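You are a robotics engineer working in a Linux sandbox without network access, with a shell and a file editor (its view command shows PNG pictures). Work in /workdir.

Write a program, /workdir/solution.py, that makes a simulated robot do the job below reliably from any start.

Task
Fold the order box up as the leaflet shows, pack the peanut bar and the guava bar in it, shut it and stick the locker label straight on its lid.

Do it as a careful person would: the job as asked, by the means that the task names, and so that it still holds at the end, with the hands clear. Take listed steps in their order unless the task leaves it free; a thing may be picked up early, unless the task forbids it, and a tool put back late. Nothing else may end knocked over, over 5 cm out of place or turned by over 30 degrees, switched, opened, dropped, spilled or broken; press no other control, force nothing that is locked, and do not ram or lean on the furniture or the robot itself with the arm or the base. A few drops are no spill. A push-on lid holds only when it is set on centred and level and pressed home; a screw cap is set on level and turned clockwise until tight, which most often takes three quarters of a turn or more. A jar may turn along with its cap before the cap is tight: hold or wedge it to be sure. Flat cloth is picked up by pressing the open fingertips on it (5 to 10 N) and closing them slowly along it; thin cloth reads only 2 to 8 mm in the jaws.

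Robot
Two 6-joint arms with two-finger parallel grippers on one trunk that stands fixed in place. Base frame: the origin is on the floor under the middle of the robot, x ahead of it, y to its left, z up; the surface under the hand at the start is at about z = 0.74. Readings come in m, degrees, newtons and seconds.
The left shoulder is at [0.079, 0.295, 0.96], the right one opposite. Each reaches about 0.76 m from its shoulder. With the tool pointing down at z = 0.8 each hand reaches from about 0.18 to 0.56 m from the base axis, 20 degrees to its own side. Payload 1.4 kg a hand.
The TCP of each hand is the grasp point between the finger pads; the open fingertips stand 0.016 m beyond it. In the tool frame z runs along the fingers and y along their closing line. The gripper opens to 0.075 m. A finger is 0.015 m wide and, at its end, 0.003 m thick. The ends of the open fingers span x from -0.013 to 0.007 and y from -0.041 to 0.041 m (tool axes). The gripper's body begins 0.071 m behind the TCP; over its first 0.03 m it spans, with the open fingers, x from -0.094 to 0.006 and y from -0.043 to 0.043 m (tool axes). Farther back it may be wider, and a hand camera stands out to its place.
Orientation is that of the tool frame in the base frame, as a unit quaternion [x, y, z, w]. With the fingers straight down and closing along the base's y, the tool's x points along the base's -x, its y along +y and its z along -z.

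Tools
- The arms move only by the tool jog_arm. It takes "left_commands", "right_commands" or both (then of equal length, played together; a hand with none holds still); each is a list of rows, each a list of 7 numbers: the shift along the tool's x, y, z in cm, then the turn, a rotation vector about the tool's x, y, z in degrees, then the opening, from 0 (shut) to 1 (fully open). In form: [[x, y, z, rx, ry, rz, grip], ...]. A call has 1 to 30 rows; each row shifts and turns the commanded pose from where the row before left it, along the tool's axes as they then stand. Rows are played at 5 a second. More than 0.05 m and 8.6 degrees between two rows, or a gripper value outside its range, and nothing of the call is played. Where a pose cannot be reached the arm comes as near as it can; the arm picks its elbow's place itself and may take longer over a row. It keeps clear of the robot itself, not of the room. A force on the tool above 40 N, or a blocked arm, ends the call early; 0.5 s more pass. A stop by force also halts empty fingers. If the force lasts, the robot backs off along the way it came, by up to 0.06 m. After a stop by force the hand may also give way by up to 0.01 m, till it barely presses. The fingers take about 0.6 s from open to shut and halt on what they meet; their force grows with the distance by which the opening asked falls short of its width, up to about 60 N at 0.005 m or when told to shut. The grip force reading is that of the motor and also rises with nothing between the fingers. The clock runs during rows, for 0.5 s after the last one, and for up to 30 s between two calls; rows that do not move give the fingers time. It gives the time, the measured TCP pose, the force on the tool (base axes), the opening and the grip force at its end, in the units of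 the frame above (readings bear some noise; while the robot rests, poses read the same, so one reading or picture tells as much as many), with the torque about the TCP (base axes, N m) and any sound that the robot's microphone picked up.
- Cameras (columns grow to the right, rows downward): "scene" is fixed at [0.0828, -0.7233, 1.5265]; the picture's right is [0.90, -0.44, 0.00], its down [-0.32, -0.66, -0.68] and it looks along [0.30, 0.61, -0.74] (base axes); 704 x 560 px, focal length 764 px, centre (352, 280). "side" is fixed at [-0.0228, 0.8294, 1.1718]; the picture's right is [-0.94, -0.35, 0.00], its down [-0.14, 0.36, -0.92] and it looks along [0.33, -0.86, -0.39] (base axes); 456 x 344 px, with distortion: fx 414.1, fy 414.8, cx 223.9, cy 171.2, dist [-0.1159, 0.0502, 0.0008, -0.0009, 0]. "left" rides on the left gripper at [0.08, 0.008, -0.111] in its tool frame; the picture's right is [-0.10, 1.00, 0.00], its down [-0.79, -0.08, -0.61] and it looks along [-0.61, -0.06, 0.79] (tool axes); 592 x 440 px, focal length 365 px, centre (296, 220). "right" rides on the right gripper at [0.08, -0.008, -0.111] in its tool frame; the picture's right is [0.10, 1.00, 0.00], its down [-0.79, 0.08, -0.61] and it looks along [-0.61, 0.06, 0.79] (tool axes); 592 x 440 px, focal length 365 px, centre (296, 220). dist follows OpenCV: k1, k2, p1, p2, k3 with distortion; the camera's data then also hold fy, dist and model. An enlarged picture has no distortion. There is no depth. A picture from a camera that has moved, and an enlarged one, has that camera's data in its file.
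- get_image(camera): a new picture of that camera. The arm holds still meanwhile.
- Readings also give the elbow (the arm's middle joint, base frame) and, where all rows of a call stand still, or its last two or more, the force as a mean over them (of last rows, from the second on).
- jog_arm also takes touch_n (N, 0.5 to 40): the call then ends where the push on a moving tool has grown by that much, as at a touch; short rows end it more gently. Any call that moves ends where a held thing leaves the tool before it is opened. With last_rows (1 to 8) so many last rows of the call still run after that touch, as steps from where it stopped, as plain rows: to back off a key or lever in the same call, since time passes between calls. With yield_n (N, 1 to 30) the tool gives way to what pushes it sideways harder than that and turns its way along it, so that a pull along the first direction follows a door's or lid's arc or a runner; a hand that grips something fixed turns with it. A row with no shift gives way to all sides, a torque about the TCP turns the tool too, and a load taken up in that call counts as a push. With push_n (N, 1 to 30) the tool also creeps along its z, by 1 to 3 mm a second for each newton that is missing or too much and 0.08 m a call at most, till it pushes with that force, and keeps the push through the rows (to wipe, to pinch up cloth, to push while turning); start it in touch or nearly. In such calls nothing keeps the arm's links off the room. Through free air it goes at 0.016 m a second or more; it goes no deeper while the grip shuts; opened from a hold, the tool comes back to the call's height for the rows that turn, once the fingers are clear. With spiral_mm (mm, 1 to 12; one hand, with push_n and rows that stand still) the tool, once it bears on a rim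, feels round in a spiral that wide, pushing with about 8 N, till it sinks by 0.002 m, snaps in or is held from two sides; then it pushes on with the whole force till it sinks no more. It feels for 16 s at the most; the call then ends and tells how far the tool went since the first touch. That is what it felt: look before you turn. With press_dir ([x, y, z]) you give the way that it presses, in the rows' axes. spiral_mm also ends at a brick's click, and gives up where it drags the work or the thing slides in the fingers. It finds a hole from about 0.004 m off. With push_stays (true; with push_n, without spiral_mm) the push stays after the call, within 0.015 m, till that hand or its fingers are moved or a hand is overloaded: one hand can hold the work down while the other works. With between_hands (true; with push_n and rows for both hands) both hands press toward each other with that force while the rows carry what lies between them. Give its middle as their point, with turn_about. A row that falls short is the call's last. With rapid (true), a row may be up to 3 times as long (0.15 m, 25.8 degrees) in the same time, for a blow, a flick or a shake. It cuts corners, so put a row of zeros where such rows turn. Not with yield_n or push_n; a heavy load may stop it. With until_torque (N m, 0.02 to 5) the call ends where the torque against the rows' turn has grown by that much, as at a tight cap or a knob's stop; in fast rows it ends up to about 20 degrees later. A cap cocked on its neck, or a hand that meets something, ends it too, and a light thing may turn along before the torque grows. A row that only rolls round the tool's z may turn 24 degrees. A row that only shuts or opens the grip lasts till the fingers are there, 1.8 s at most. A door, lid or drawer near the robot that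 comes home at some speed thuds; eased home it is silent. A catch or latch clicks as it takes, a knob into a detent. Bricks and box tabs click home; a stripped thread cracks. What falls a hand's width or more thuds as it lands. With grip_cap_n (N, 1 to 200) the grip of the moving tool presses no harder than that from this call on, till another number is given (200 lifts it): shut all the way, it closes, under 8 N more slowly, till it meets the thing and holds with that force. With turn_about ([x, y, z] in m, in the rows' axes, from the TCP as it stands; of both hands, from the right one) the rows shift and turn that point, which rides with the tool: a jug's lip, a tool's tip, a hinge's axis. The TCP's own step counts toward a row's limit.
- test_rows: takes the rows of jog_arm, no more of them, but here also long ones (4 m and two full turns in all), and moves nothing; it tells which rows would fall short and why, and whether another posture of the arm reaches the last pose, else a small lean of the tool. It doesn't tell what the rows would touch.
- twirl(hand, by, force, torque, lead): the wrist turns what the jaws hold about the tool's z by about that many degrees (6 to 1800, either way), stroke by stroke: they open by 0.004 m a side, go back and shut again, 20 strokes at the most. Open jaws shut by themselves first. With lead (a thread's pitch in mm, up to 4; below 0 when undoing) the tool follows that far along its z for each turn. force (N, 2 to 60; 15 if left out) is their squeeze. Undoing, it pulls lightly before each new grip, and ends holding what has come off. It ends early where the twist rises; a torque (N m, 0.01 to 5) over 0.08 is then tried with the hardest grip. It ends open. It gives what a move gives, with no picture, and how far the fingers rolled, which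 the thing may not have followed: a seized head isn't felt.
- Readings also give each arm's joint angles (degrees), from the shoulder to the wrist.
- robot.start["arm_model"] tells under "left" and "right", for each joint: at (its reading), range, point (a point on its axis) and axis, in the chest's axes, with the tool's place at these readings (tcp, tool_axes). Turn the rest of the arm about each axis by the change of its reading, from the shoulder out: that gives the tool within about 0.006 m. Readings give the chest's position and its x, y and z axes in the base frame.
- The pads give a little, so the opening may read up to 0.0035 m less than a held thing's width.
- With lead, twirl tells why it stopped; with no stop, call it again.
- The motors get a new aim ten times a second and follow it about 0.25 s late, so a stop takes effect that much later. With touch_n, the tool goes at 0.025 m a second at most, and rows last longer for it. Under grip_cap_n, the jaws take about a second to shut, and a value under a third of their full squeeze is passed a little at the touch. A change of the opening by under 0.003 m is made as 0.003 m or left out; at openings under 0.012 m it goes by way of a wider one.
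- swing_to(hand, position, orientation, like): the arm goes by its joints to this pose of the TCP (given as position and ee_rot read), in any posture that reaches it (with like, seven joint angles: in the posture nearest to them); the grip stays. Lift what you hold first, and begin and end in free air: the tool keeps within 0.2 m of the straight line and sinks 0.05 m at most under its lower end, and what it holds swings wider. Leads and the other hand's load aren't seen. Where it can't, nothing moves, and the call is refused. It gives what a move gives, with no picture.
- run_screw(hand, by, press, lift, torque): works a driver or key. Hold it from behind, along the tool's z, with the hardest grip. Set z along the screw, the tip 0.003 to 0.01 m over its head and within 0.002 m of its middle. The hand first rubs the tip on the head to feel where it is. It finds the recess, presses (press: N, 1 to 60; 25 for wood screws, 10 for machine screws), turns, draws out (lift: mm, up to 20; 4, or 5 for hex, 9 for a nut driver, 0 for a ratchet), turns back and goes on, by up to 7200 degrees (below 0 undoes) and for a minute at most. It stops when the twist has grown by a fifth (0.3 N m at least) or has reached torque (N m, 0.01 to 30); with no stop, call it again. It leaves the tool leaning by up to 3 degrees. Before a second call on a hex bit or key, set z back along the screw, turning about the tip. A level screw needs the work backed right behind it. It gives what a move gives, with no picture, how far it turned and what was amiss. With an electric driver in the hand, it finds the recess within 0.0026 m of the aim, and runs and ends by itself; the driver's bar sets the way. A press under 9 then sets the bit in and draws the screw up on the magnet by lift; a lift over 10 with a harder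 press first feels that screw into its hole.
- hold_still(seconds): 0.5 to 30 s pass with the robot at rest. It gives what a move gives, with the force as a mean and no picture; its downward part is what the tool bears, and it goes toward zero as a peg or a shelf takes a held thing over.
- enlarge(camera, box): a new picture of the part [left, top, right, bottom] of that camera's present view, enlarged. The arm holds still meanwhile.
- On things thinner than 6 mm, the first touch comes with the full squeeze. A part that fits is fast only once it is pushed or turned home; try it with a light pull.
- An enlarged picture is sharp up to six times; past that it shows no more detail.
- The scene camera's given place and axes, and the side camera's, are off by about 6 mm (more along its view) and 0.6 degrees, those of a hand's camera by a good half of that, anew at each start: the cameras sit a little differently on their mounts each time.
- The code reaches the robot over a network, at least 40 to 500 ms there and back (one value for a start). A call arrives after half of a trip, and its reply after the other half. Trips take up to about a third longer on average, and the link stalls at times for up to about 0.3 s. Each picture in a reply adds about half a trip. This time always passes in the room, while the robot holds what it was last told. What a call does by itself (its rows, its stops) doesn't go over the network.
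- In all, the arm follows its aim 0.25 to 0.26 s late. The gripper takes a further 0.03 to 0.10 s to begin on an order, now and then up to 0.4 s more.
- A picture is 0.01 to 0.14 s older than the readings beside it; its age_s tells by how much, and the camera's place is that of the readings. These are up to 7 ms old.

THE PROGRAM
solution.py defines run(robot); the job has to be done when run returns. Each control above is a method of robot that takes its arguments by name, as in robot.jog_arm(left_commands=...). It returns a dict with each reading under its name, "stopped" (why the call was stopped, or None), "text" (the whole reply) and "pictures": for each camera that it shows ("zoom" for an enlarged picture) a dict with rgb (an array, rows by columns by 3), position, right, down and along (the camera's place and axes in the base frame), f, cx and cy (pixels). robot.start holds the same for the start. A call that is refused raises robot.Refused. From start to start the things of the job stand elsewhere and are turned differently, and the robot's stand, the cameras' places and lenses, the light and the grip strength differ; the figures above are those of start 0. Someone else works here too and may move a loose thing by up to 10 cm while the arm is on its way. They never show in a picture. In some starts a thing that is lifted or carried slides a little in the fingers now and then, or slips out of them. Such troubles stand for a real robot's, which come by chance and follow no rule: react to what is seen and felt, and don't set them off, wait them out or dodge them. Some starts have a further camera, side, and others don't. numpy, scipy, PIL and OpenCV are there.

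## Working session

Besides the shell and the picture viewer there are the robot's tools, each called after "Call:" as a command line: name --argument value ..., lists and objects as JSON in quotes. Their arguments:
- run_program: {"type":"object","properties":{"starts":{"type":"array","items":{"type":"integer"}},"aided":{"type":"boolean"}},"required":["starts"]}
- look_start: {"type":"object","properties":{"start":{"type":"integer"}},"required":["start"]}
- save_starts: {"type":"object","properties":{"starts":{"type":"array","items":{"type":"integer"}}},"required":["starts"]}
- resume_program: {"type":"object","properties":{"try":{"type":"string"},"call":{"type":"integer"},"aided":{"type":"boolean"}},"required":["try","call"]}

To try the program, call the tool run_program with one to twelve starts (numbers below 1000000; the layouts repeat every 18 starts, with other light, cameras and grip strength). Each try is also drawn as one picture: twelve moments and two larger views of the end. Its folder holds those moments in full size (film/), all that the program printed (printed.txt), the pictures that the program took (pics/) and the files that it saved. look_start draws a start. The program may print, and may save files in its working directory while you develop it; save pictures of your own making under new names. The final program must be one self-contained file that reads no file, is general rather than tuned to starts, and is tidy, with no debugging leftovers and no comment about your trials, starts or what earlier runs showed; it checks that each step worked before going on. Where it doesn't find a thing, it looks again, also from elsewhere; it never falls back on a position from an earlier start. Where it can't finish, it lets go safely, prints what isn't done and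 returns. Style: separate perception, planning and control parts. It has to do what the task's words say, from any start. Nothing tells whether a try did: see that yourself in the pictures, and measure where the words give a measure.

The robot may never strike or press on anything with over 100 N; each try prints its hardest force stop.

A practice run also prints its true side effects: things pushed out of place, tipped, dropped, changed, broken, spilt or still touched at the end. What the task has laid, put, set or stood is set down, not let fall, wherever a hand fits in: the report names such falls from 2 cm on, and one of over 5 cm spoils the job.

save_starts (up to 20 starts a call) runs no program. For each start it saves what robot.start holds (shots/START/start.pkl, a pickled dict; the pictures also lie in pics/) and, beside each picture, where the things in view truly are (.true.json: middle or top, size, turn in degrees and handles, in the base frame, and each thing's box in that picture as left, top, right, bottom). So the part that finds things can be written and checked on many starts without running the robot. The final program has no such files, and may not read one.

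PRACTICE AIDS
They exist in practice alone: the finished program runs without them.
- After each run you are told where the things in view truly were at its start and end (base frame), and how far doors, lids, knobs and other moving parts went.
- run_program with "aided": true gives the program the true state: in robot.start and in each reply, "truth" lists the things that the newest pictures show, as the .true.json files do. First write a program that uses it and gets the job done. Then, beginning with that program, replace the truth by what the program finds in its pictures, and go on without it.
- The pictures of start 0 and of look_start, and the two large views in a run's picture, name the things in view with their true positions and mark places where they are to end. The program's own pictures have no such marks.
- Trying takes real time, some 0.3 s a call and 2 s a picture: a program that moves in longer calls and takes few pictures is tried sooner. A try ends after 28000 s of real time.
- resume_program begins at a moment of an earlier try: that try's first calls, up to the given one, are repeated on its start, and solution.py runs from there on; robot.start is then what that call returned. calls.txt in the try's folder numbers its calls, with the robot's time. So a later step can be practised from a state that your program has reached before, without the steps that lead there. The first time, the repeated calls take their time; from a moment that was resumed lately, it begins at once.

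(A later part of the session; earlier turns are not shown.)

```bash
    boxes = course + [blend(course[-1], work, s) for s in (0.5, 1.0)]
    margins = grid(np.linspace(-0.07, 0.07, 5), np.linspace(-0.25, 0.25, 15), 0.0).reshape(-1, 3)
    return np.vstack([apply(np.array(boxes), RIM).reshape(-1, 3), apply(work, margins)])


def bar_room(bar, points):
    return Block(bar, BAR / 2).gaps((points, 0.0)).min()


def bar_rests(world, name, points):
    """Free places for a bar, clear of these points, from which it can be packed; each with a cost."""
    others = [block for other, block in world.blocks().items() if other != name]
    outline, goals = grid(np.linspace(-0.06, 0.05, 6), np.linspace(-0.04, 0.04, 4), 0.0).reshape(-1, 3), []
    for x, y, sign in product(np.arange(0.36, 0.56, 0.03), np.arange(0.24, 0.5, 0.03), (1, -1)):
        goal = lying(x, sign * y, 0, BAR[2] / 2)
        room = min([bar_room(goal, points)] + [rim_gaps(block, [goal], outline)[0] - block.berth for block in others])
        if room > 0.012 and x > world.table_edge + 0.08:
            goals.append((crowding(room, 0.04) + 4 * gap(goal, world.bars[name])[0] + 3 * np.hypot(x - 0.44, y - 0.33), goal))
    return sorted(goals, key=lambda entry: entry[0])[:8]
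E
cat > src/g1_hands.py <<'E'
MIDDLE = np.array([0.38, 0.04, TABLE])  # of the work place


def lookout(side, bearing, distance=0.28):
    """A tip pose beside the work place from which the hand's camera looks over it."""
    way = np.array([cos(bearing), SIGN[side] * sin(bearing), 0.0])
    return pose(hand(SIGN[side] * bearing + 180, 30 * way), MIDDLE + distance * way + 0.19 * Z)


def sections(move):
    """The steps of a move, parted after each one at which the outcome is checked."""
    ends = [0] + [i + 1 for i, step in enumerate(move.steps[:-1]) if step.check] + [None]
    return [move.steps[a:b] for a, b in zip(ends, ends[1:])]


class Hands:
    """Planned moves of the two hands."""

    HOLD_FORCE = 20.0

    def __init__(self, body, world):
        self.body, self.world, self.arms = body, world, body.arms
        self.planner = Planner(world, body.arms)
        self.holding = None
        self.rests = {side: self._choose_rest(side) for side in SIDES}

    def _choose_rest(self, side):
        """The lookout at which the arm hides the least from the scene camera."""
        eye, chain, moves = self.body.robot.start["pictures"]["scene"]["position"], self.arms[side].chain, []
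        spots = MIDDLE + np.array(list(product((-0.07, 0.07), (-0.15, 0, 0.15), (0, 0.12))))
        sight = spots[:, None] + unit(eye - spots)[:, None] * np.arange(0, 0.8, 0.02)[:, None]
        for bearing, distance in product(range(70, 125, 10), (0.28, 0.34)):
            tip = lookout(side, bearing, distance)
            room = ball_gaps((sight, 0.0), arm_balls(chain, np.nan_to_num(chain.inverse(tip)), WIDEST))
            moves.append(Move(side, [Step(tip, WIDEST)], 5 * np.mean(room < 0) + ((bearing - 95) / 50) ** 2 + distance))
        return self.planner.best(moves, ()).steps[0].tip

    def travel(self, side, goal, opening=None, load=None):
        arm = self.arms[side]
        opening = arm.aimed_opening if opening is None else opening
        joints, _ = self.planner.way(side, goal, max(opening, arm.opening), load)
        tips = arm.chain.forward(joints)
        progress = np.r_[0, np.cumsum([max(d / 0.03, a / 6.5) for d, a in map(gap, tips[:-1], tips[1:])])]
        count = int(progress[-1]) + 2
        marks = np.r_[np.arange(1, count - 1), count - 1.3, count - 1] / (count - 1) * progress[-1]
        joints = np.array([np.interp(marks, progress, column) for column in joints.T]).T
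        openings = np.interp(marks, [0, progress[-1] * 0.8 + 1e-9], [arm.aimed_opening, opening])
        arm.trim = np.zeros(6)
        self.body.follow(**{side: [Step(tip, o, pace=0.04) for tip, o in zip(arm.chain.forward(joints), openings)]})

    def is_parked(self, side):
        return gap(self.arms[side].aim, self.rests[side])[0] < 0.01

    def park(self, *sides):
        for side in sides:
            if not self.is_parked(side):
                self.travel(side, self.rests[side], WIDEST)

    def holds(self, spots):
        """Ways to press the box down at any of the spots (box frame, mm). A spot that also has a
        direction is pressed with open fingers that stand apart that way."""
        box, options = self.world.box, []
        for spot in spots:
            point = apply(box, np.array(spot[:3]) * MM)
            if len(spot) == 3:
                opening, hands = 0.0, [hand(*way) for way in product(range(-150, 180, 30), leans(0, 20, 35))]
            else:
                opening, hands = 0.06, [box[:3, :3] @ rot(Z, spot[3] + turn) @ hand(0, (lean, 0))
                                        for turn, lean in product((90, -90), range(-40, 41, 10))]
            for R in hands:
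                tip = standing(R, point, opening)
                steps = [Step(shifted(tip, 0.04 * Z), opening), Step(shifted(tip, 0.004 * Z), opening),
                         Step(tip, opening, pace=0.003), Step(tip, opening, -self.HOLD_FORCE * Z)]
                options += [Move(side, steps, 1.3 * (1 - R[2, 2] ** 2), spot) for side in SIDES]
        if self.holding and self.holding.note in spots:
            options.append(replace(self.holding, cost=-0.3))
        return options

    def approach(self, move):
        """Brings a hand to the start of its move; the other one is parked unless it holds the box."""
        if not self.holding:
            self.park(OTHER[move.side])
        self.travel(move.side, move.steps[0].tip, move.steps[0].opening)

    def perform(self, move):
        self.approach(move)
        self.lead(move.side, move.steps[1:])

    def take_hold(self, hold):
        """Tells whether that is a new hold."""
        if self.holding and self.holding.side == hold.side and self.holding.steps is hold.steps:
            return False
        self.let_go()
        self.perform(hold)
        self.holding = hold
        return True

    def let_go(self):
        if self.holding:
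            (first, *_, last), side, self.holding = self.holding.steps, self.holding.side, None
            opening = [Step(last.tip, first.opening, squeeze=FULL_GRIP)] * (first.opening != last.opening)
            self.lead(side, [Step(last.tip, last.opening), *opening, first])

    def lead(self, side, steps):
        arm, stretch = self.arms[side], []
        for step, following in zip(steps, steps[1:] + [None]):
            self.world.angles.update(step.angles)
            if step.squeeze:
                self.body.squeeze(side, step.squeeze, step.opening)
                continue
            stretch.append(step)
            if step.exact or step.dwell or step.tracked or not following or following.squeeze:
                arm.trim = arm.trim * stretch[0].tracked
                for part in [stretch] + [[step, step]] * bool(step.tracked and step.dwell):
                    self.body.follow(**{side: part}, **self._bracing(side, part))
                    if step.tracked:
                        arm.make_up(0.7)
                stretch = []
            if step.exact:
                self.body.settle(side)
            if step.dwell:
                self.body.call("hold_still", seconds=step.dwell)

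    def _bracing(self, side, steps):
        """Steps for the holding hand, which takes up a part of the other's sideways push."""
        if not self.holding or self.holding.side == side:
            return {}
        held = self.holding.steps[-1]
        pushes = [step.push * [0.5, 0.5, 0] for step in steps]
        return {OTHER[side]: [replace(held, push=held.push - p / max(1, np.linalg.norm(p) / 6)) for p in pushes]}
E
sed -i 's/^    squeeze: float = 0.0 \(.*\)$/    squeeze: float = 0.0 \1\n    check: bool = False  # whether the move goes on from here only once the outcome has been checked/' src/d_plan.py
cat > src/g2_eyes.py <<'E'
def around(points, margin):
    return (np.reshape(points, (-1, 1, 3)) + margin * np.vstack([np.eye(3), -np.eye(3)])).reshape(-1, 3)


# Heading, lean and height of the left hand in the shots from which its arm is measured
SHOTS = [(-20, (10, 5), 0.17), (-90, (0, 0), 0.08), (-90, (-20, 25), 0.04), (-50, (20, 0), 0.03), (0, (-25, 0), 0.05),
         (10, (0, 35), 0.04), (60, (15, 20), 0.08), (80, (-10, 10), 0.03)]


class Eyes:
    """Takes pictures and keeps what is known of the work place up to date."""

    def __init__(self, hands):
        self.hands, self.body, self.world = hands, hands.body, hands.world
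        self.first = self.body.robot.start["pictures"]
        self.fixed = {camera: np.eye(4) for camera in ("scene", "side") if camera in self.first}  # how each is misplaced
        self.white = {}

    def place(self, camera):
        if camera in SIDES:
            return self.body.arms[camera].tip @ self.body.arms[camera].model.mount
        return self.fixed[camera] @ camera_pose(self.first[camera])

    def view(self, camera, points=None):
        """A new view, enlarged to what it shows of these points."""
        first, size = self.first[camera], np.array(self.first[camera]["rgb"].shape[1::-1])
        low, high = 0 * size, size
        if points is not None:
            seen = apply(inv(self.place(camera)), points)
            pixels = np.clip([first["cx"], first["cy"]] + first["f"] * seen[:, :2] / np.maximum(seen[:, 2:], 0.001), 0, size)
            if np.ptp(pixels, axis=0).min() > 15:
                low, high = pixels.min(axis=0), pixels.max(axis=0)
        picture = self.body.call("enlarge", camera=camera, box=[int(a) for a in (*low, *high)])["pictures"]["zoom"]
        if camera not in self.white:
            self.white[camera] = table_colour(picture)
        return View(picture, self.place(camera), self.white[camera], (1.2, 0.4) if camera in SIDES else (0.2, 0.02))

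    def find_blank(self):
        """Finds the flat blank, and from it how the fixed cameras sit."""
        world = self.world
        for cameras in (["scene"], list(self.first)):
            views = [self.view(camera, around(WORK_AREA, 0.15)) for camera in cameras]
            fit = Fit(views[:1], search_box(views, world.angles, np.arange(-180, 180, 6)), world.angles)
            count, share = fit.refine((25, 16, 12, 8, 5, 3), 30, {}).support()
            if count > 80 and share > 0.45:
                break
        else:
            raise Failure("the flat box isn't seen")
        world.box = fit.box
        for camera in list(self.fixed):
            fit = self._shot(self.view(camera, around(world.corners(), 0.03)), (7, 0.7))
            if fit:
                self.fixed[camera] = fit.views[0].place @ inv(camera_pose(self.first[camera]))
            elif camera != "scene":
                del self.fixed[camera]

    def _shot(self, view, doubt):
        """The fit of a camera's place to the flat blank; None if too little of that is seen."""
        view.doubt = doubt
        fit = Fit([view], self.world.box, self.world.angles).refine((40, 30, 22, 16, 11, 7, 5, 3, 2, 1.5, 1.5), 0.001, {})
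        count, share = fit.support()
        return fit if count > 45 and share > 0.6 else None

    def measure_arms(self):
        """Learns the arms' errors from shots of the flat blank that each hand takes."""
        hands, world, shots = self.hands, self.world, {}
        for side in SIDES * 3:
            if side not in shots:
                taken = [shot for way in SHOTS for shot in self._take_shot(side, *way)]
                hands.park(side)
                if self.look(cameras=list(self.fixed)) < 0.0015 and len(taken) >= 5:
                    shots[side] = taken
        if len(shots) < 2:
            raise Failure("the hands' cameras don't show the flat box")
        shift, self.misfit = calibrate({side: arm.model for side, arm in hands.arms.items()}, shots, world.box)
        self.fixed = {camera: shift @ misplacement for camera, misplacement in self.fixed.items()}
        world.box = shift @ world.box
        for arm in hands.arms.values():
            arm.aim, arm.aimed_q = arm.tip, arm.q.copy()
        hands.park(*SIDES)

    def _take_shot(self, side, heading, lean, height):
        arm, mirror, moves = self.body.arms[side], SIGN[side], []
        for ahead, aside, less in product((-0.05, -0.02, 0.01, 0.04), (0.0, 0.04, 0.08, 0.12), (0, 10, 25)):
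            R = hand(mirror * (heading - less * np.sign(heading)), (lean[0], mirror * lean[1]))
            tip = pose(R, (self.world.box @ BLANK_MIDDLE)[:3, 3] + [ahead, mirror * aside, height])
            moves.append(Move(side, [Step(tip, WIDEST)], 3 * ahead - 5 * aside + less / 30))
        try:
            self.hands.travel(side, self.hands.planner.best(moves, ()).steps[0].tip, WIDEST)
        except Failure:
            return []
        fit = self._shot(self.view(side), (12, 4))
        return [(arm.q.copy(), arm.slip.copy(), fit)] if fit else []

    def survey(self):
        """Finds all that lies and stands round the box."""
        world = self.world
        views = [self.view(camera) for camera in ("scene", *SIDES)]
        world.table_edge = max(find_table_edge(view) for view in views)
        feet = (find_leaflet(view) for view in chain(views, map(self.view, self._elsewhere())))
        world.leaflet = next((foot for foot in feet if foot is not None), None)
        world.label = self.locate("label", world.label)
        for name in BARS:
            world.bars[name] = self.locate(name, world.bars.get(name))
        self.hands.park(*SIDES)

    def _elsewhere(self, first="left"):
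        """Takes each hand in turn to places from which it looks down on its side of the table, and names its camera."""
        for side in (first, OTHER[first]):
            for x, y, heading in ((0.3, 0.33, 0), (0.42, 0.3, -10), (0.36, 0.4, 45), (0.26, 0.36, 90), (0.36, 0.1, -30)):
                tip = pose(hand(SIGN[side] * heading), (x, SIGN[side] * y, TABLE + 0.2))
                try:
                    self.hands.approach(self.hands.planner.best([Move(side, [Step(tip, WIDEST)])], (), limit=1.0))
                except Failure:
                    continue
                yield side

    def spot(self, camera, name, near=None, height=None):
        """The pose of a bar or the label as one camera shows it, or None."""
        height = height or LOOKS[name][2]
        found = None if near is None else fit_thing(self.view(camera, around(near[:3, 3], 0.08)), name, height)
        if found is None:
            for place, _ in patches(self.view(camera), name, height)[:1]:
                found = fit_thing(self.view(camera, around(place[:3, 3], 0.09)), name, height)
        return found

    def locate(self, name, near=None, first=()):
        side = "right" if name == "label" else "left"
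        for camera in chain(first, ["scene", side], self._elsewhere(side), self.fixed):
            found = self.spot(camera, name, near)
            if found is not None:
                return found
        raise Failure("the %s isn't seen" % name)

    def look(self, *doubtful, cameras=None):
        """Measures the box and its creases, of which the doubtful ones may be anywhere. Tells how far it has moved."""
        world = self.world
        cameras = cameras or [*self.fixed, *SIDES]
        fit = fit_box([self.view(camera, around(world.corners(), 0.04)) for camera in cameras], world.box, world.angles, doubtful)
        if fit.support()[1] < 0.6:
            views = [self.view(camera, around(world.corners(), 0.12)) for camera in cameras]
            box = search_box(views, world.angles, yaw_of(world.box) + np.arange(-42, 43, 6))
            fit = max(fit, fit_box(views, box, world.angles, doubtful, 20), key=lambda each: each.support()[1])
            if fit.support()[1] < 0.35:
                raise Failure("the box isn't seen")
        moved = np.linalg.norm(apply(fit.box - world.box, PANELS["bottom"].outline), axis=1).max()
        world.box, world.angles = fit.box, fit.angles
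        return moved
E
cat >> src/c2_vision.py <<'E'


def fit_box(views, box, angles, doubtful, reach=8):
    fit = Fit(views, box, angles)
    doubts = {name: 10.0 if name in doubtful else 3.0 if angles[name] > 5 else 0.5 for name in NAMES}
    fit.refine((reach, (reach + 5) / 2, 5), reach, doubts)
    for name in doubtful:
        fit.choose([{name: angle} for angle in [fit.angles[name], *range(0, 130, 5)]], 4)
        fit.refine((5, 3), 3, doubts)
    return fit.refine((4, 3, 2), 3, doubts)
E
sed -i 's/^from itertools import product/from itertools import chain, product/' src/a_geom.py
python3 - <<'E'
s=open('/workdir/src/d_plan.py').read()
s=s.replace('''    def best(self, moves, touched):
        return self.ranked(moves, touched)[0][0]
''','''    def best(self, moves, touched, limit=np.inf):
        move = self.ranked(moves, touched)[0][0]
        if move.cost > limit:
            raise Failure("there is no room for the hand")
        return move

    def best_beside(self, moves, touched, other):
        """The best move that keeps clear of the other hand's."""
        other_q = self.arms[other.side].chain.inverse(np.array([step.tip for step in other.steps]))

        def cost(entry):
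            openings, other_openings = (np.array([step.opening for step in move.steps]) for move in (entry[0], other))
            return entry[0].cost + self.between_arms(entry[0].side, entry[1], openings, other_q, other_openings).max()

        return min(self.ranked(moves, touched)[:40], key=cost)[0]
''')
open('/workdir/src/d_plan.py','w').write(s)
E
grep -n "chain\b" src/*.py | grep -v "\.chain\|chain\." | head -20
```

```text
src/a_geom.py:3:from itertools import chain, product
src/d_plan.py:28:def arm_balls(chain, q, opening):
src/d_plan.py:137:            middles, radii = arm_balls(chain, q[able], openings)
src/d_plan.py:247:        balls = arm_balls(chain, path, opening)
src/g0_body.py:41:    def chain(self):
src/g2_eyes.py:100:        feet = (find_leaflet(view) for view in chain(views, map(self.view, self._elsewhere())))
src/g2_eyes.py:129:        for camera in chain(first, ["scene", side], self._elsewhere(side), self.fixed):
```

```bash
cd /workdir && ls && wc -l src/*.py dev/*.py exp/*.py && cat build.sh off.py out.sh
```

```text
__pycache__
build.sh
bx.sh
bx_old.sh
dev
dry.py
exp
lib.py
mont.py
off.py
out.sh
pics
plot.py
runs
shots
solution.py
src
src_old
src_old1
start0
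tmp
v.py
   199 src/a_geom.py
    78 src/b_model.py
    55 src/c0_world.py
   183 src/c2_vision.py
   100 src/c3_things.py
    72 src/c4_armmodel.py
   255 src/d_plan.py
    16 src/f0_poses.py
   294 src/f1_moves.py
   190 src/f2_moves.py
    95 src/f3_places.py
   167 src/g0_body.py
   130 src/g1_hands.py
   148 src/g2_eyes.py
    30 dev/a_util.py
   194 exp/ctl0.py
    57 exp/dev0.py
   172 exp/dev1.py
    24 exp/e1.py
    15 exp/e10.py
    18 exp/e11.py
     5 exp/e12.py
    26 exp/e13.py
     7 exp/e14.py
    17 exp/e15.py
    16 exp/e16.py
    10 exp/e17.py
     9 exp/e18.py
     6 exp/e19.py
    17 exp/e2.py
    15 exp/e20.py
    20 exp/e21.py
     7 exp/e22.py
    10 exp/e23.py
    11 exp/e24.py
    13 exp/e25.py
    11 exp/e26.py
    12 exp/e27.py
    13 exp/e28.py
    15 exp/e29.py
    13 exp/e3.py
    18 exp/e30.py
    13 exp/e31.py
     5 exp/e32.py
     6 exp/e33.py
     7 exp/e34.py
    19 exp/e35.py
    12 exp/e36.py
    15 exp/e4.py
    25 exp/e5.py
    19 exp/e6.py
    18 exp/e7.py
    15 exp/e8.py
    18 exp/e9.py
    54 exp/flatfit.py
     9 exp/lab.py
  2998 total
#!/bin/bash
# usage: build.sh file1 file2 ...  -> solution.py
cd /workdir; for f in "$@"; do cat $f; echo; echo; done > solution.py; python3 -m py_compile solution.py
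# offline: python3 off.py script.py  (runs script inside the namespace of the current sources)
import sys,os,types,glob; src=open(sys.argv[1]).read() if len(sys.argv)>1 and sys.argv[1]!='-' else sys.stdin.read(); os.chdir('/workdir/tmp'); sys.path.insert(0,'/workdir')
m=types.ModuleType('sol'); sys.modules['sol']=m; G=m.__dict__
for f in sorted(glob.glob('/workdir/src/*.py'))+sorted(glob.glob('/workdir/dev/*.py')): exec(compile(open(f).read(),f,'exec'),G)
G['DRY']=True; G['ROBOT']=object(); G['ARGS']=sys.argv[2:]; exec(src,G)
#!/bin/bash
d=${1:-$(ls -d /workdir/runs/* | tail -1)}; date +%T; echo $d; grep . $d/printed.txt | cut -c1-260
```

```bash
cd /workdir && cat src/a_geom.py src/b_model.py src/c0_world.py
```

```text
import re
from dataclasses import dataclass, field, replace
from itertools import chain, product

import cv2
import numpy as np
from scipy.optimize import least_squares
from scipy.spatial.transform import Rotation

# ----------------------------------------------------------------------------------------------
# Geometry: poses are 4 x 4 matrices, lengths in m, angles in degrees
# ----------------------------------------------------------------------------------------------

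X, Y, Z = np.eye(3)
MM = 0.001
TABLE = 0.74
SIDES = ("left", "right")
SIGN = {"left": 1.0, "right": -1.0}
OTHER = {"left": "right", "right": "left"}


def unit(v):
    v = np.asarray(v, float)
    return v / np.maximum(np.linalg.norm(v, axis=-1, keepdims=True), 1e-12)


def dot(a, b):
    return (a * b).sum(axis=-1)


def sin(degrees):
    return np.sin(np.radians(degrees))


def cos(degrees):
    return np.cos(np.radians(degrees))


def rotvec(v):
    """The rotation matrix of a rotation vector in radians."""
    return cv2.Rodrigues(np.asarray(v, float))[0]


def rot(axis, degrees):
    K = np.array([[0, -axis[2], axis[1]], [axis[2], 0, -axis[0]], [-axis[1], axis[0], 0]])
    angle = np.asarray(degrees, float)[..., None, None]
    return np.eye(3) + sin(angle) * K + (1 - cos(angle)) * (K @ K)


def log_rot(R):
    return Rotation.from_matrix(R).as_rotvec()


def pose(R=np.eye(3), p=(0.0, 0.0, 0.0)):
    T = np.zeros(np.broadcast_shapes(np.shape(R)[:-2], np.shape(p)[:-1]) + (4, 4))
    T[..., :3, :3], T[..., :3, 3], T[..., 3, 3] = R, p, 1.0
    return T


def inv(T):
    return pose(T[:3, :3].T, -T[:3, :3].T @ T[:3, 3])


def apply(T, points):
    points = np.asarray(points, float)
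    if T.ndim == 2 or points.ndim == 1:
        return points @ np.swapaxes(T[..., :3, :3], -1, -2) + T[..., :3, 3]
    return points @ np.swapaxes(T[..., :3, :3], -1, -2) + T[..., None, :3, 3]


def shifted(T, by):
    return pose(T[..., :3, :3], T[..., :3, 3] + by)


def slid(T, by):
    """The pose moved along the table by mm in x and y, and turned by degrees."""
    return pose(rot(Z, by[2]) @ T[:3, :3], T[:3, 3] + [by[0] * MM, by[1] * MM, 0])


def yaw_of(T):
    return np.degrees(np.arctan2(T[1, 0], T[0, 0]))


def turn_about(point, axis, degrees):
    R = rot(axis, degrees)
    return pose(R, point - R @ np.asarray(point, float))


def gap(A, B):
    """Distance and angle between two poses."""
    cosine = (np.trace(A[:3, :3].T @ B[:3, :3]) - 1) / 2
    return np.linalg.norm(A[:3, 3] - B[:3, 3]), np.degrees(np.arccos(np.clip(cosine, -1, 1)))


def blend(A, B, s):
    R = A[:3, :3] @ rotvec(s * log_rot(A[:3, :3].T @ B[:3, :3]))
    return pose(R, (1 - s) * A[:3, 3] + s * B[:3, 3])


def nudge(values):
    """The pose of a small shift in mm and a turn in degrees."""
    return pose(rotvec(np.radians(values[3:])), values[:3] * MM)


def wrap(degrees, period=360.0):
    return (degrees + period / 2) % period - period / 2


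# ----------------------------------------------------------------------------------------------
# Arm kinematics
# ----------------------------------------------------------------------------------------------

ARM_BASE = {"left": np.array([0.06, 0.3, 0.96]), "right": np.array([0.06, -0.3, 0.96])}
LINKS = np.array([[0, 0, 0], [0.02, 0, 0], [0, 0, 0.264], [0.245, 0, 0.06], [0.074, 0, 0], [0, 0, 0]], float)
JOINT_AXES = np.array([Z, Y, Y, Y, Z, X])
FLANGE_TO_TIP = pose(np.array([-Z, Y, X]).T, (0.1823, 0.0, -0.044))
TCP_TO_TIP = pose(p=(0.0, 0.0, 0.016))
TIP_TO_TCP = inv(TCP_TO_TIP)
WIDEST = 0.075
FULL_GRIP = 200.0
LINK_MASSES = [(1, 1.47, (0, 0, 0.13)), (2, 0.98, (0.12, 0, 0.054)), (3, 0.47, (0.054, 0, 0.04)),
               (4, 0.4, (0, 0, 0)), (5, 0.7, (0.075, 0, 0))]
JOINT_STIFFNESS = np.array([80.0, 80.0, 80.0, 10.0, 10.0, 10.0])  # N m a radian
JOINT_LOW = np.array([-140.0, -84.0, -84.0, -84.0, -84.0, -114.0])
JOINT_HIGH = np.array([140.0, 114.0, 81.0, 84.0, 84.0, 114.0])


def joints_from_reading(side, reading):
    s = SIGN[side]
    a = reading
    return np.array([-s * a[0], a[1], a[3] - 90, a[4], s * (a[5] - 90), -s * a[6]])


def joints_to_reading(side, q):
    s = SIGN[side]
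    return [float(a) for a in (-s * q[0], q[1], 0, q[2] + 90, q[3], 90 + s * q[4], -s * q[5])]


def joint_margin(q):
    """Degrees left to the nearest joint's end; negative where the joints can't be set so."""
    return np.nan_to_num(np.minimum(q - JOINT_LOW, JOINT_HIGH - q).min(axis=-1), nan=-90.0)


class Chain:
    """An arm's links, from its base to the point between its fingertips."""

    def __init__(self, side, misplacement=np.eye(4)):
        self.side, self.base = side, pose(p=ARM_BASE[side]) @ misplacement

    def frames(self, q):
        """The frames after each of the six joints, and that of the tips."""
        T, frames = self.base, []
        for i, (link, axis) in enumerate(zip(LINKS, JOINT_AXES)):
            T = T @ pose(rot(axis, q[..., i]), link)
            frames.append(T)
        return frames + [T @ FLANGE_TO_TIP]

    def forward(self, q):
        return self.frames(q)[-1]

    def inverse(self, tip):
        """The elbow-up joint angles for tip poses; NaN where they are out of reach."""
        F = inv(self.base) @ tip @ inv(FLANGE_TO_TIP)
        w = F[..., :3, 3]
        yaw = np.arctan2(w[..., 1], w[..., 0])
        M = rot(Z, -np.degrees(yaw)) @ F[..., :3, :3]
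        pitch = np.arctan2(-M[..., 2, 0], M[..., 0, 0])
        swing = np.arcsin(np.clip(M[..., 1, 0], -1, 1))
        roll = np.arctan2(-M[..., 1, 2], M[..., 1, 1])
        r = np.hypot(w[..., 0], w[..., 1]) - LINKS[1, 0] - LINKS[4, 0] * np.cos(pitch)
        h = w[..., 2] + LINKS[4, 0] * np.sin(pitch)
        upper, fore = LINKS[2, 2], np.linalg.norm(LINKS[3])
        cosine = (r * r + h * h - upper ** 2 - fore ** 2) / (2 * upper * fore)
        bend = np.arccos(np.where(np.abs(cosine) > 1, np.nan, cosine))
        shoulder = np.arctan2(r, h) - np.arctan2(fore * np.sin(bend), upper + fore * np.cos(bend))
        elbow = bend - np.arctan2(LINKS[3, 0], LINKS[3, 2])
        return np.degrees(np.stack([yaw, shoulder, elbow, pitch - shoulder - elbow, swing, roll], axis=-1))

    def jacobian(self, q, short=0.0):
        """How a point this far short of the tips moves with each joint's radian."""
        frames = self.frames(q)
        point = apply(frames[-1], -short * Z)
        return np.stack([np.cross(F[..., :3, :3] @ a, point - F[..., :3, 3]) for F, a in zip(frames, JOINT_AXES)], -1)

    def give(self, q):
        """The degrees by which each joint gives for a newton at the fingertips."""
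        return np.degrees(self.jacobian(q) / JOINT_STIFFNESS)

    def gravity_torque(self, q):
        frames, torque = self.frames(q), np.zeros(q.shape)
        for link, mass, centre in LINK_MASSES:
            place = apply(frames[link], centre)
            for i in range(link + 1):
                lever, axis = place - frames[i][..., :3, 3], frames[i][..., :3, :3] @ JOINT_AXES[i]
                torque[..., i] += 9.81 * mass * (lever[..., 0] * axis[..., 1] - lever[..., 1] * axis[..., 0])
        return torque


AS_BUILT = {side: Chain(side) for side in SIDES}  # the arms as the robot itself reckons them
# ----------------------------------------------------------------------------------------------
# The order box: rigid panels on creases. Its frame lies in the middle of the bottom panel,
# with x toward the lid, y to the left and z up.
# ----------------------------------------------------------------------------------------------

CARD = 0.003  # thickness of the board


class Panel:
    """A panel as it lies in the flat blank. Corners are in mm; a third entry marks that the
    edge from that corner on is a crease and not a cut."""

    def __init__(self, parent, pivot, axis, corners, holes=()):
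        self.parent = parent
        self.pivot = np.array([pivot[0], pivot[1], 0.0]) / 1000
        self.axis = np.asarray(axis, float)
        self.outline = np.array([[c[0], c[1], 0.0] for c in corners]) / 1000
        self.holes = [np.array([[c[0], c[1], 0.0] for c in hole]) / 1000 for hole in holes]
        self.edges = np.vstack([self._sample(self.outline, [len(c) == 2 for c in corners], 1.0)]
                               + [self._sample(hole, [True] * len(hole), -1.0) for hole in self.holes])
        self.outward = np.cross(Z, self.axis)

    @staticmethod
    def _sample(loop, is_cut, outward, spacing=0.004):
        """Rows of a point on the edge, the way out of the panel there, and whether the edge is cut."""
        following, rows = np.roll(loop, -1, axis=0), []
        outward *= np.sign(np.cross(loop, following)[:, 2].sum())
        for a, b, cut in zip(loop, following, is_cut):
            count = int(np.linalg.norm(b - a) / spacing + 0.1)
            rows += [[*(a + (i + 0.5) / count * (b - a)), *(outward * np.cross(unit(b - a), Z)), cut] for i in range(count)]
        return rows


def make_panels():
    c = "crease"
    notch = [(-115.3 + 10.5 * np.sin(a), 10.5 * np.cos(a)) for a in np.linspace(0, np.pi, 7)]
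    corner = [(255 + 22 * np.sin(a), 55.7 + 22 * np.cos(a)) for a in np.linspace(0, np.pi / 2, 6)]
    slots = [[(a * 18, b * 84.6), (a * 42, b * 84.6), (a * 42, b * 89), (a * 18, b * 89)]
             for a in (1, -1) for b in (1, -1)]
    panels = {
        "bottom": Panel("table", (56.5, 0), Y,
                        [(56.5, 93.2, c), (-56.5, 93.2, c), (-56.5, -93.2, c), (56.5, -93.2, c)], slots),
        "front": Panel("bottom", (-56.5, 0), Y,
                       [(-56.5, 90, c), (-115.3, 90)] + notch + [(-115.3, -90, c), (-56.5, -90, c)]),
        "back": Panel("bottom", (56.5, 0), -Y, [(56.5, 90, c), (114.2, 90, c), (114.2, -90, c), (56.5, -90, c)]),
        "lid": Panel("back", (114.2, 0), -Y, [(114.2, 82, c), (223.6, 82, c), (223.6, -82, c), (114.2, -82, c)]),
        "tuck": Panel("lid", (223.6, 0), -Y,
                      [(223.6, 77.7)] + corner + [(u, -v) for u, v in corner[::-1]] + [(223.6, -77.7, c)]),
    }
    ear = [(113, 90), (111.1, 118.2), (96.9, 143), (64, 143), (59.5, 138.4), (59.5, 90, c)]
    wing = [(218.8, 82), (201.5, 131.5), (164, 131.5), (149, 122.8), (137, 113.8), (126.2, 103), (120, 92.4),
            (118, 82, c)]
    inner = [(54.3, 158.1), (51, 215), (41, 215), (39, 218.3), (21, 218.3), (19, 215)]
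    inner += [(-u, v) for u, v in inner[:0:-1]] + [(-54.3, 158.1, c)]
    outer = [(58.3, 93.2), (58.3, 151.3, c), (-58.3, 151.3), (-58.3, 93.2, c)]
    top = [(54.5, 151.3), (54.5, 158.1, c), (-54.5, 158.1), (-54.5, 151.3, c)]
    for side, s in SIGN.items():
        def mirrored(corners, along=1.0):
            return [(along * p[0], s * p[1]) + tuple(p[2:]) for p in corners]
        panels[side + " front ear"] = Panel("front", (0, s * 90), s * X, mirrored(ear, -1.0))
        panels[side + " back ear"] = Panel("back", (0, s * 90), s * X, mirrored(ear))
        panels[side + " wing"] = Panel("lid", (0, s * 82), s * X, mirrored(wing))
        panels[side + " outer"] = Panel("bottom", (0, s * 93.2), s * X, mirrored(outer))
        panels[side + " top"] = Panel(side + " outer", (0, s * 151.3), s * X, mirrored(top))
        panels[side + " inner"] = Panel(side + " top", (0, s * 158.1), s * X, mirrored(inner))
    return panels


PANELS = make_panels()


def panel_frames(angles, box=np.eye(4)):
    """For each panel, the pose that carries its points in the flat blank to where they are.
    The bottom's angle is that by which it is tipped up about its rear edge."""
    frames = {}
    for name, panel in PANELS.items():
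        frames[name] = frames.get(panel.parent, box) @ turn_about(panel.pivot, panel.axis, angles.get(name, 0.0))
    return frames
# ----------------------------------------------------------------------------------------------
# The work place
# ----------------------------------------------------------------------------------------------

BARS = ("peanut bar", "guava bar")
BAR = np.array([0.085, 0.052, 0.017])
FEEDER = np.array([0.143, 0.12, 0.075])  # with the label that stands out from it
SHELF_FRONT, SHELF_TOP = 0.15, 0.894  # both arms stand on this shelf


class Failure(Exception):
    """A step that didn't work or can't be made."""


@dataclass
class Block:
    frame: np.ndarray
    half: np.ndarray
    berth: float = 0.025  # the room that an arm should leave to it
    weight: float = 4.0

    def gaps(self, balls):
        local = np.abs(apply(inv(self.frame).astype(np.float32), balls[0])) - np.float32(self.half)
        x, y, z = np.moveaxis(local, -1, 0)
        outside = np.sqrt(np.maximum(x, 0) ** 2 + np.maximum(y, 0) ** 2 + np.maximum(z, 0) ** 2)
        return outside + np.minimum(np.maximum(np.maximum(x, y), z), 0) - balls[1]


class World:
    """What is known of the work place."""

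    crease_strength = 0.9  # N m for each metre of crease

    def __init__(self):
        self.box = None
        self.angles = dict.fromkeys(PANELS, 0.0)
        self.bars = {}  # the poses of those that lie on the table
        self.label = None  # its pose on the feeder, with x toward the feeder
        self.leaflet = None
        self.table_edge = None

    def blocks(self):
        """The things that stand in an arm's way, apart from the box."""
        blocks = {name: Block(bar, BAR / 2, 0.012, 2.0) for name, bar in self.bars.items()}
        if self.label is not None:
            blocks["feeder"] = Block(self.label @ pose(p=(0.048, 0, -FEEDER[2] / 2)), FEEDER / 2)
        if self.leaflet is not None:
            blocks["leaflet"] = Block(self.leaflet @ pose(rot(Y, 20)) @ pose(p=(0.05, 0, 0.14)), np.array([0.05, 0.18, 0.15]))
        return blocks

    def frames(self, **moved):
        return panel_frames({**self.angles, **moved}, self.box)

    def corners(self):
        return np.vstack([apply(frame, PANELS[name].outline) for name, frame in self.frames().items()])
```

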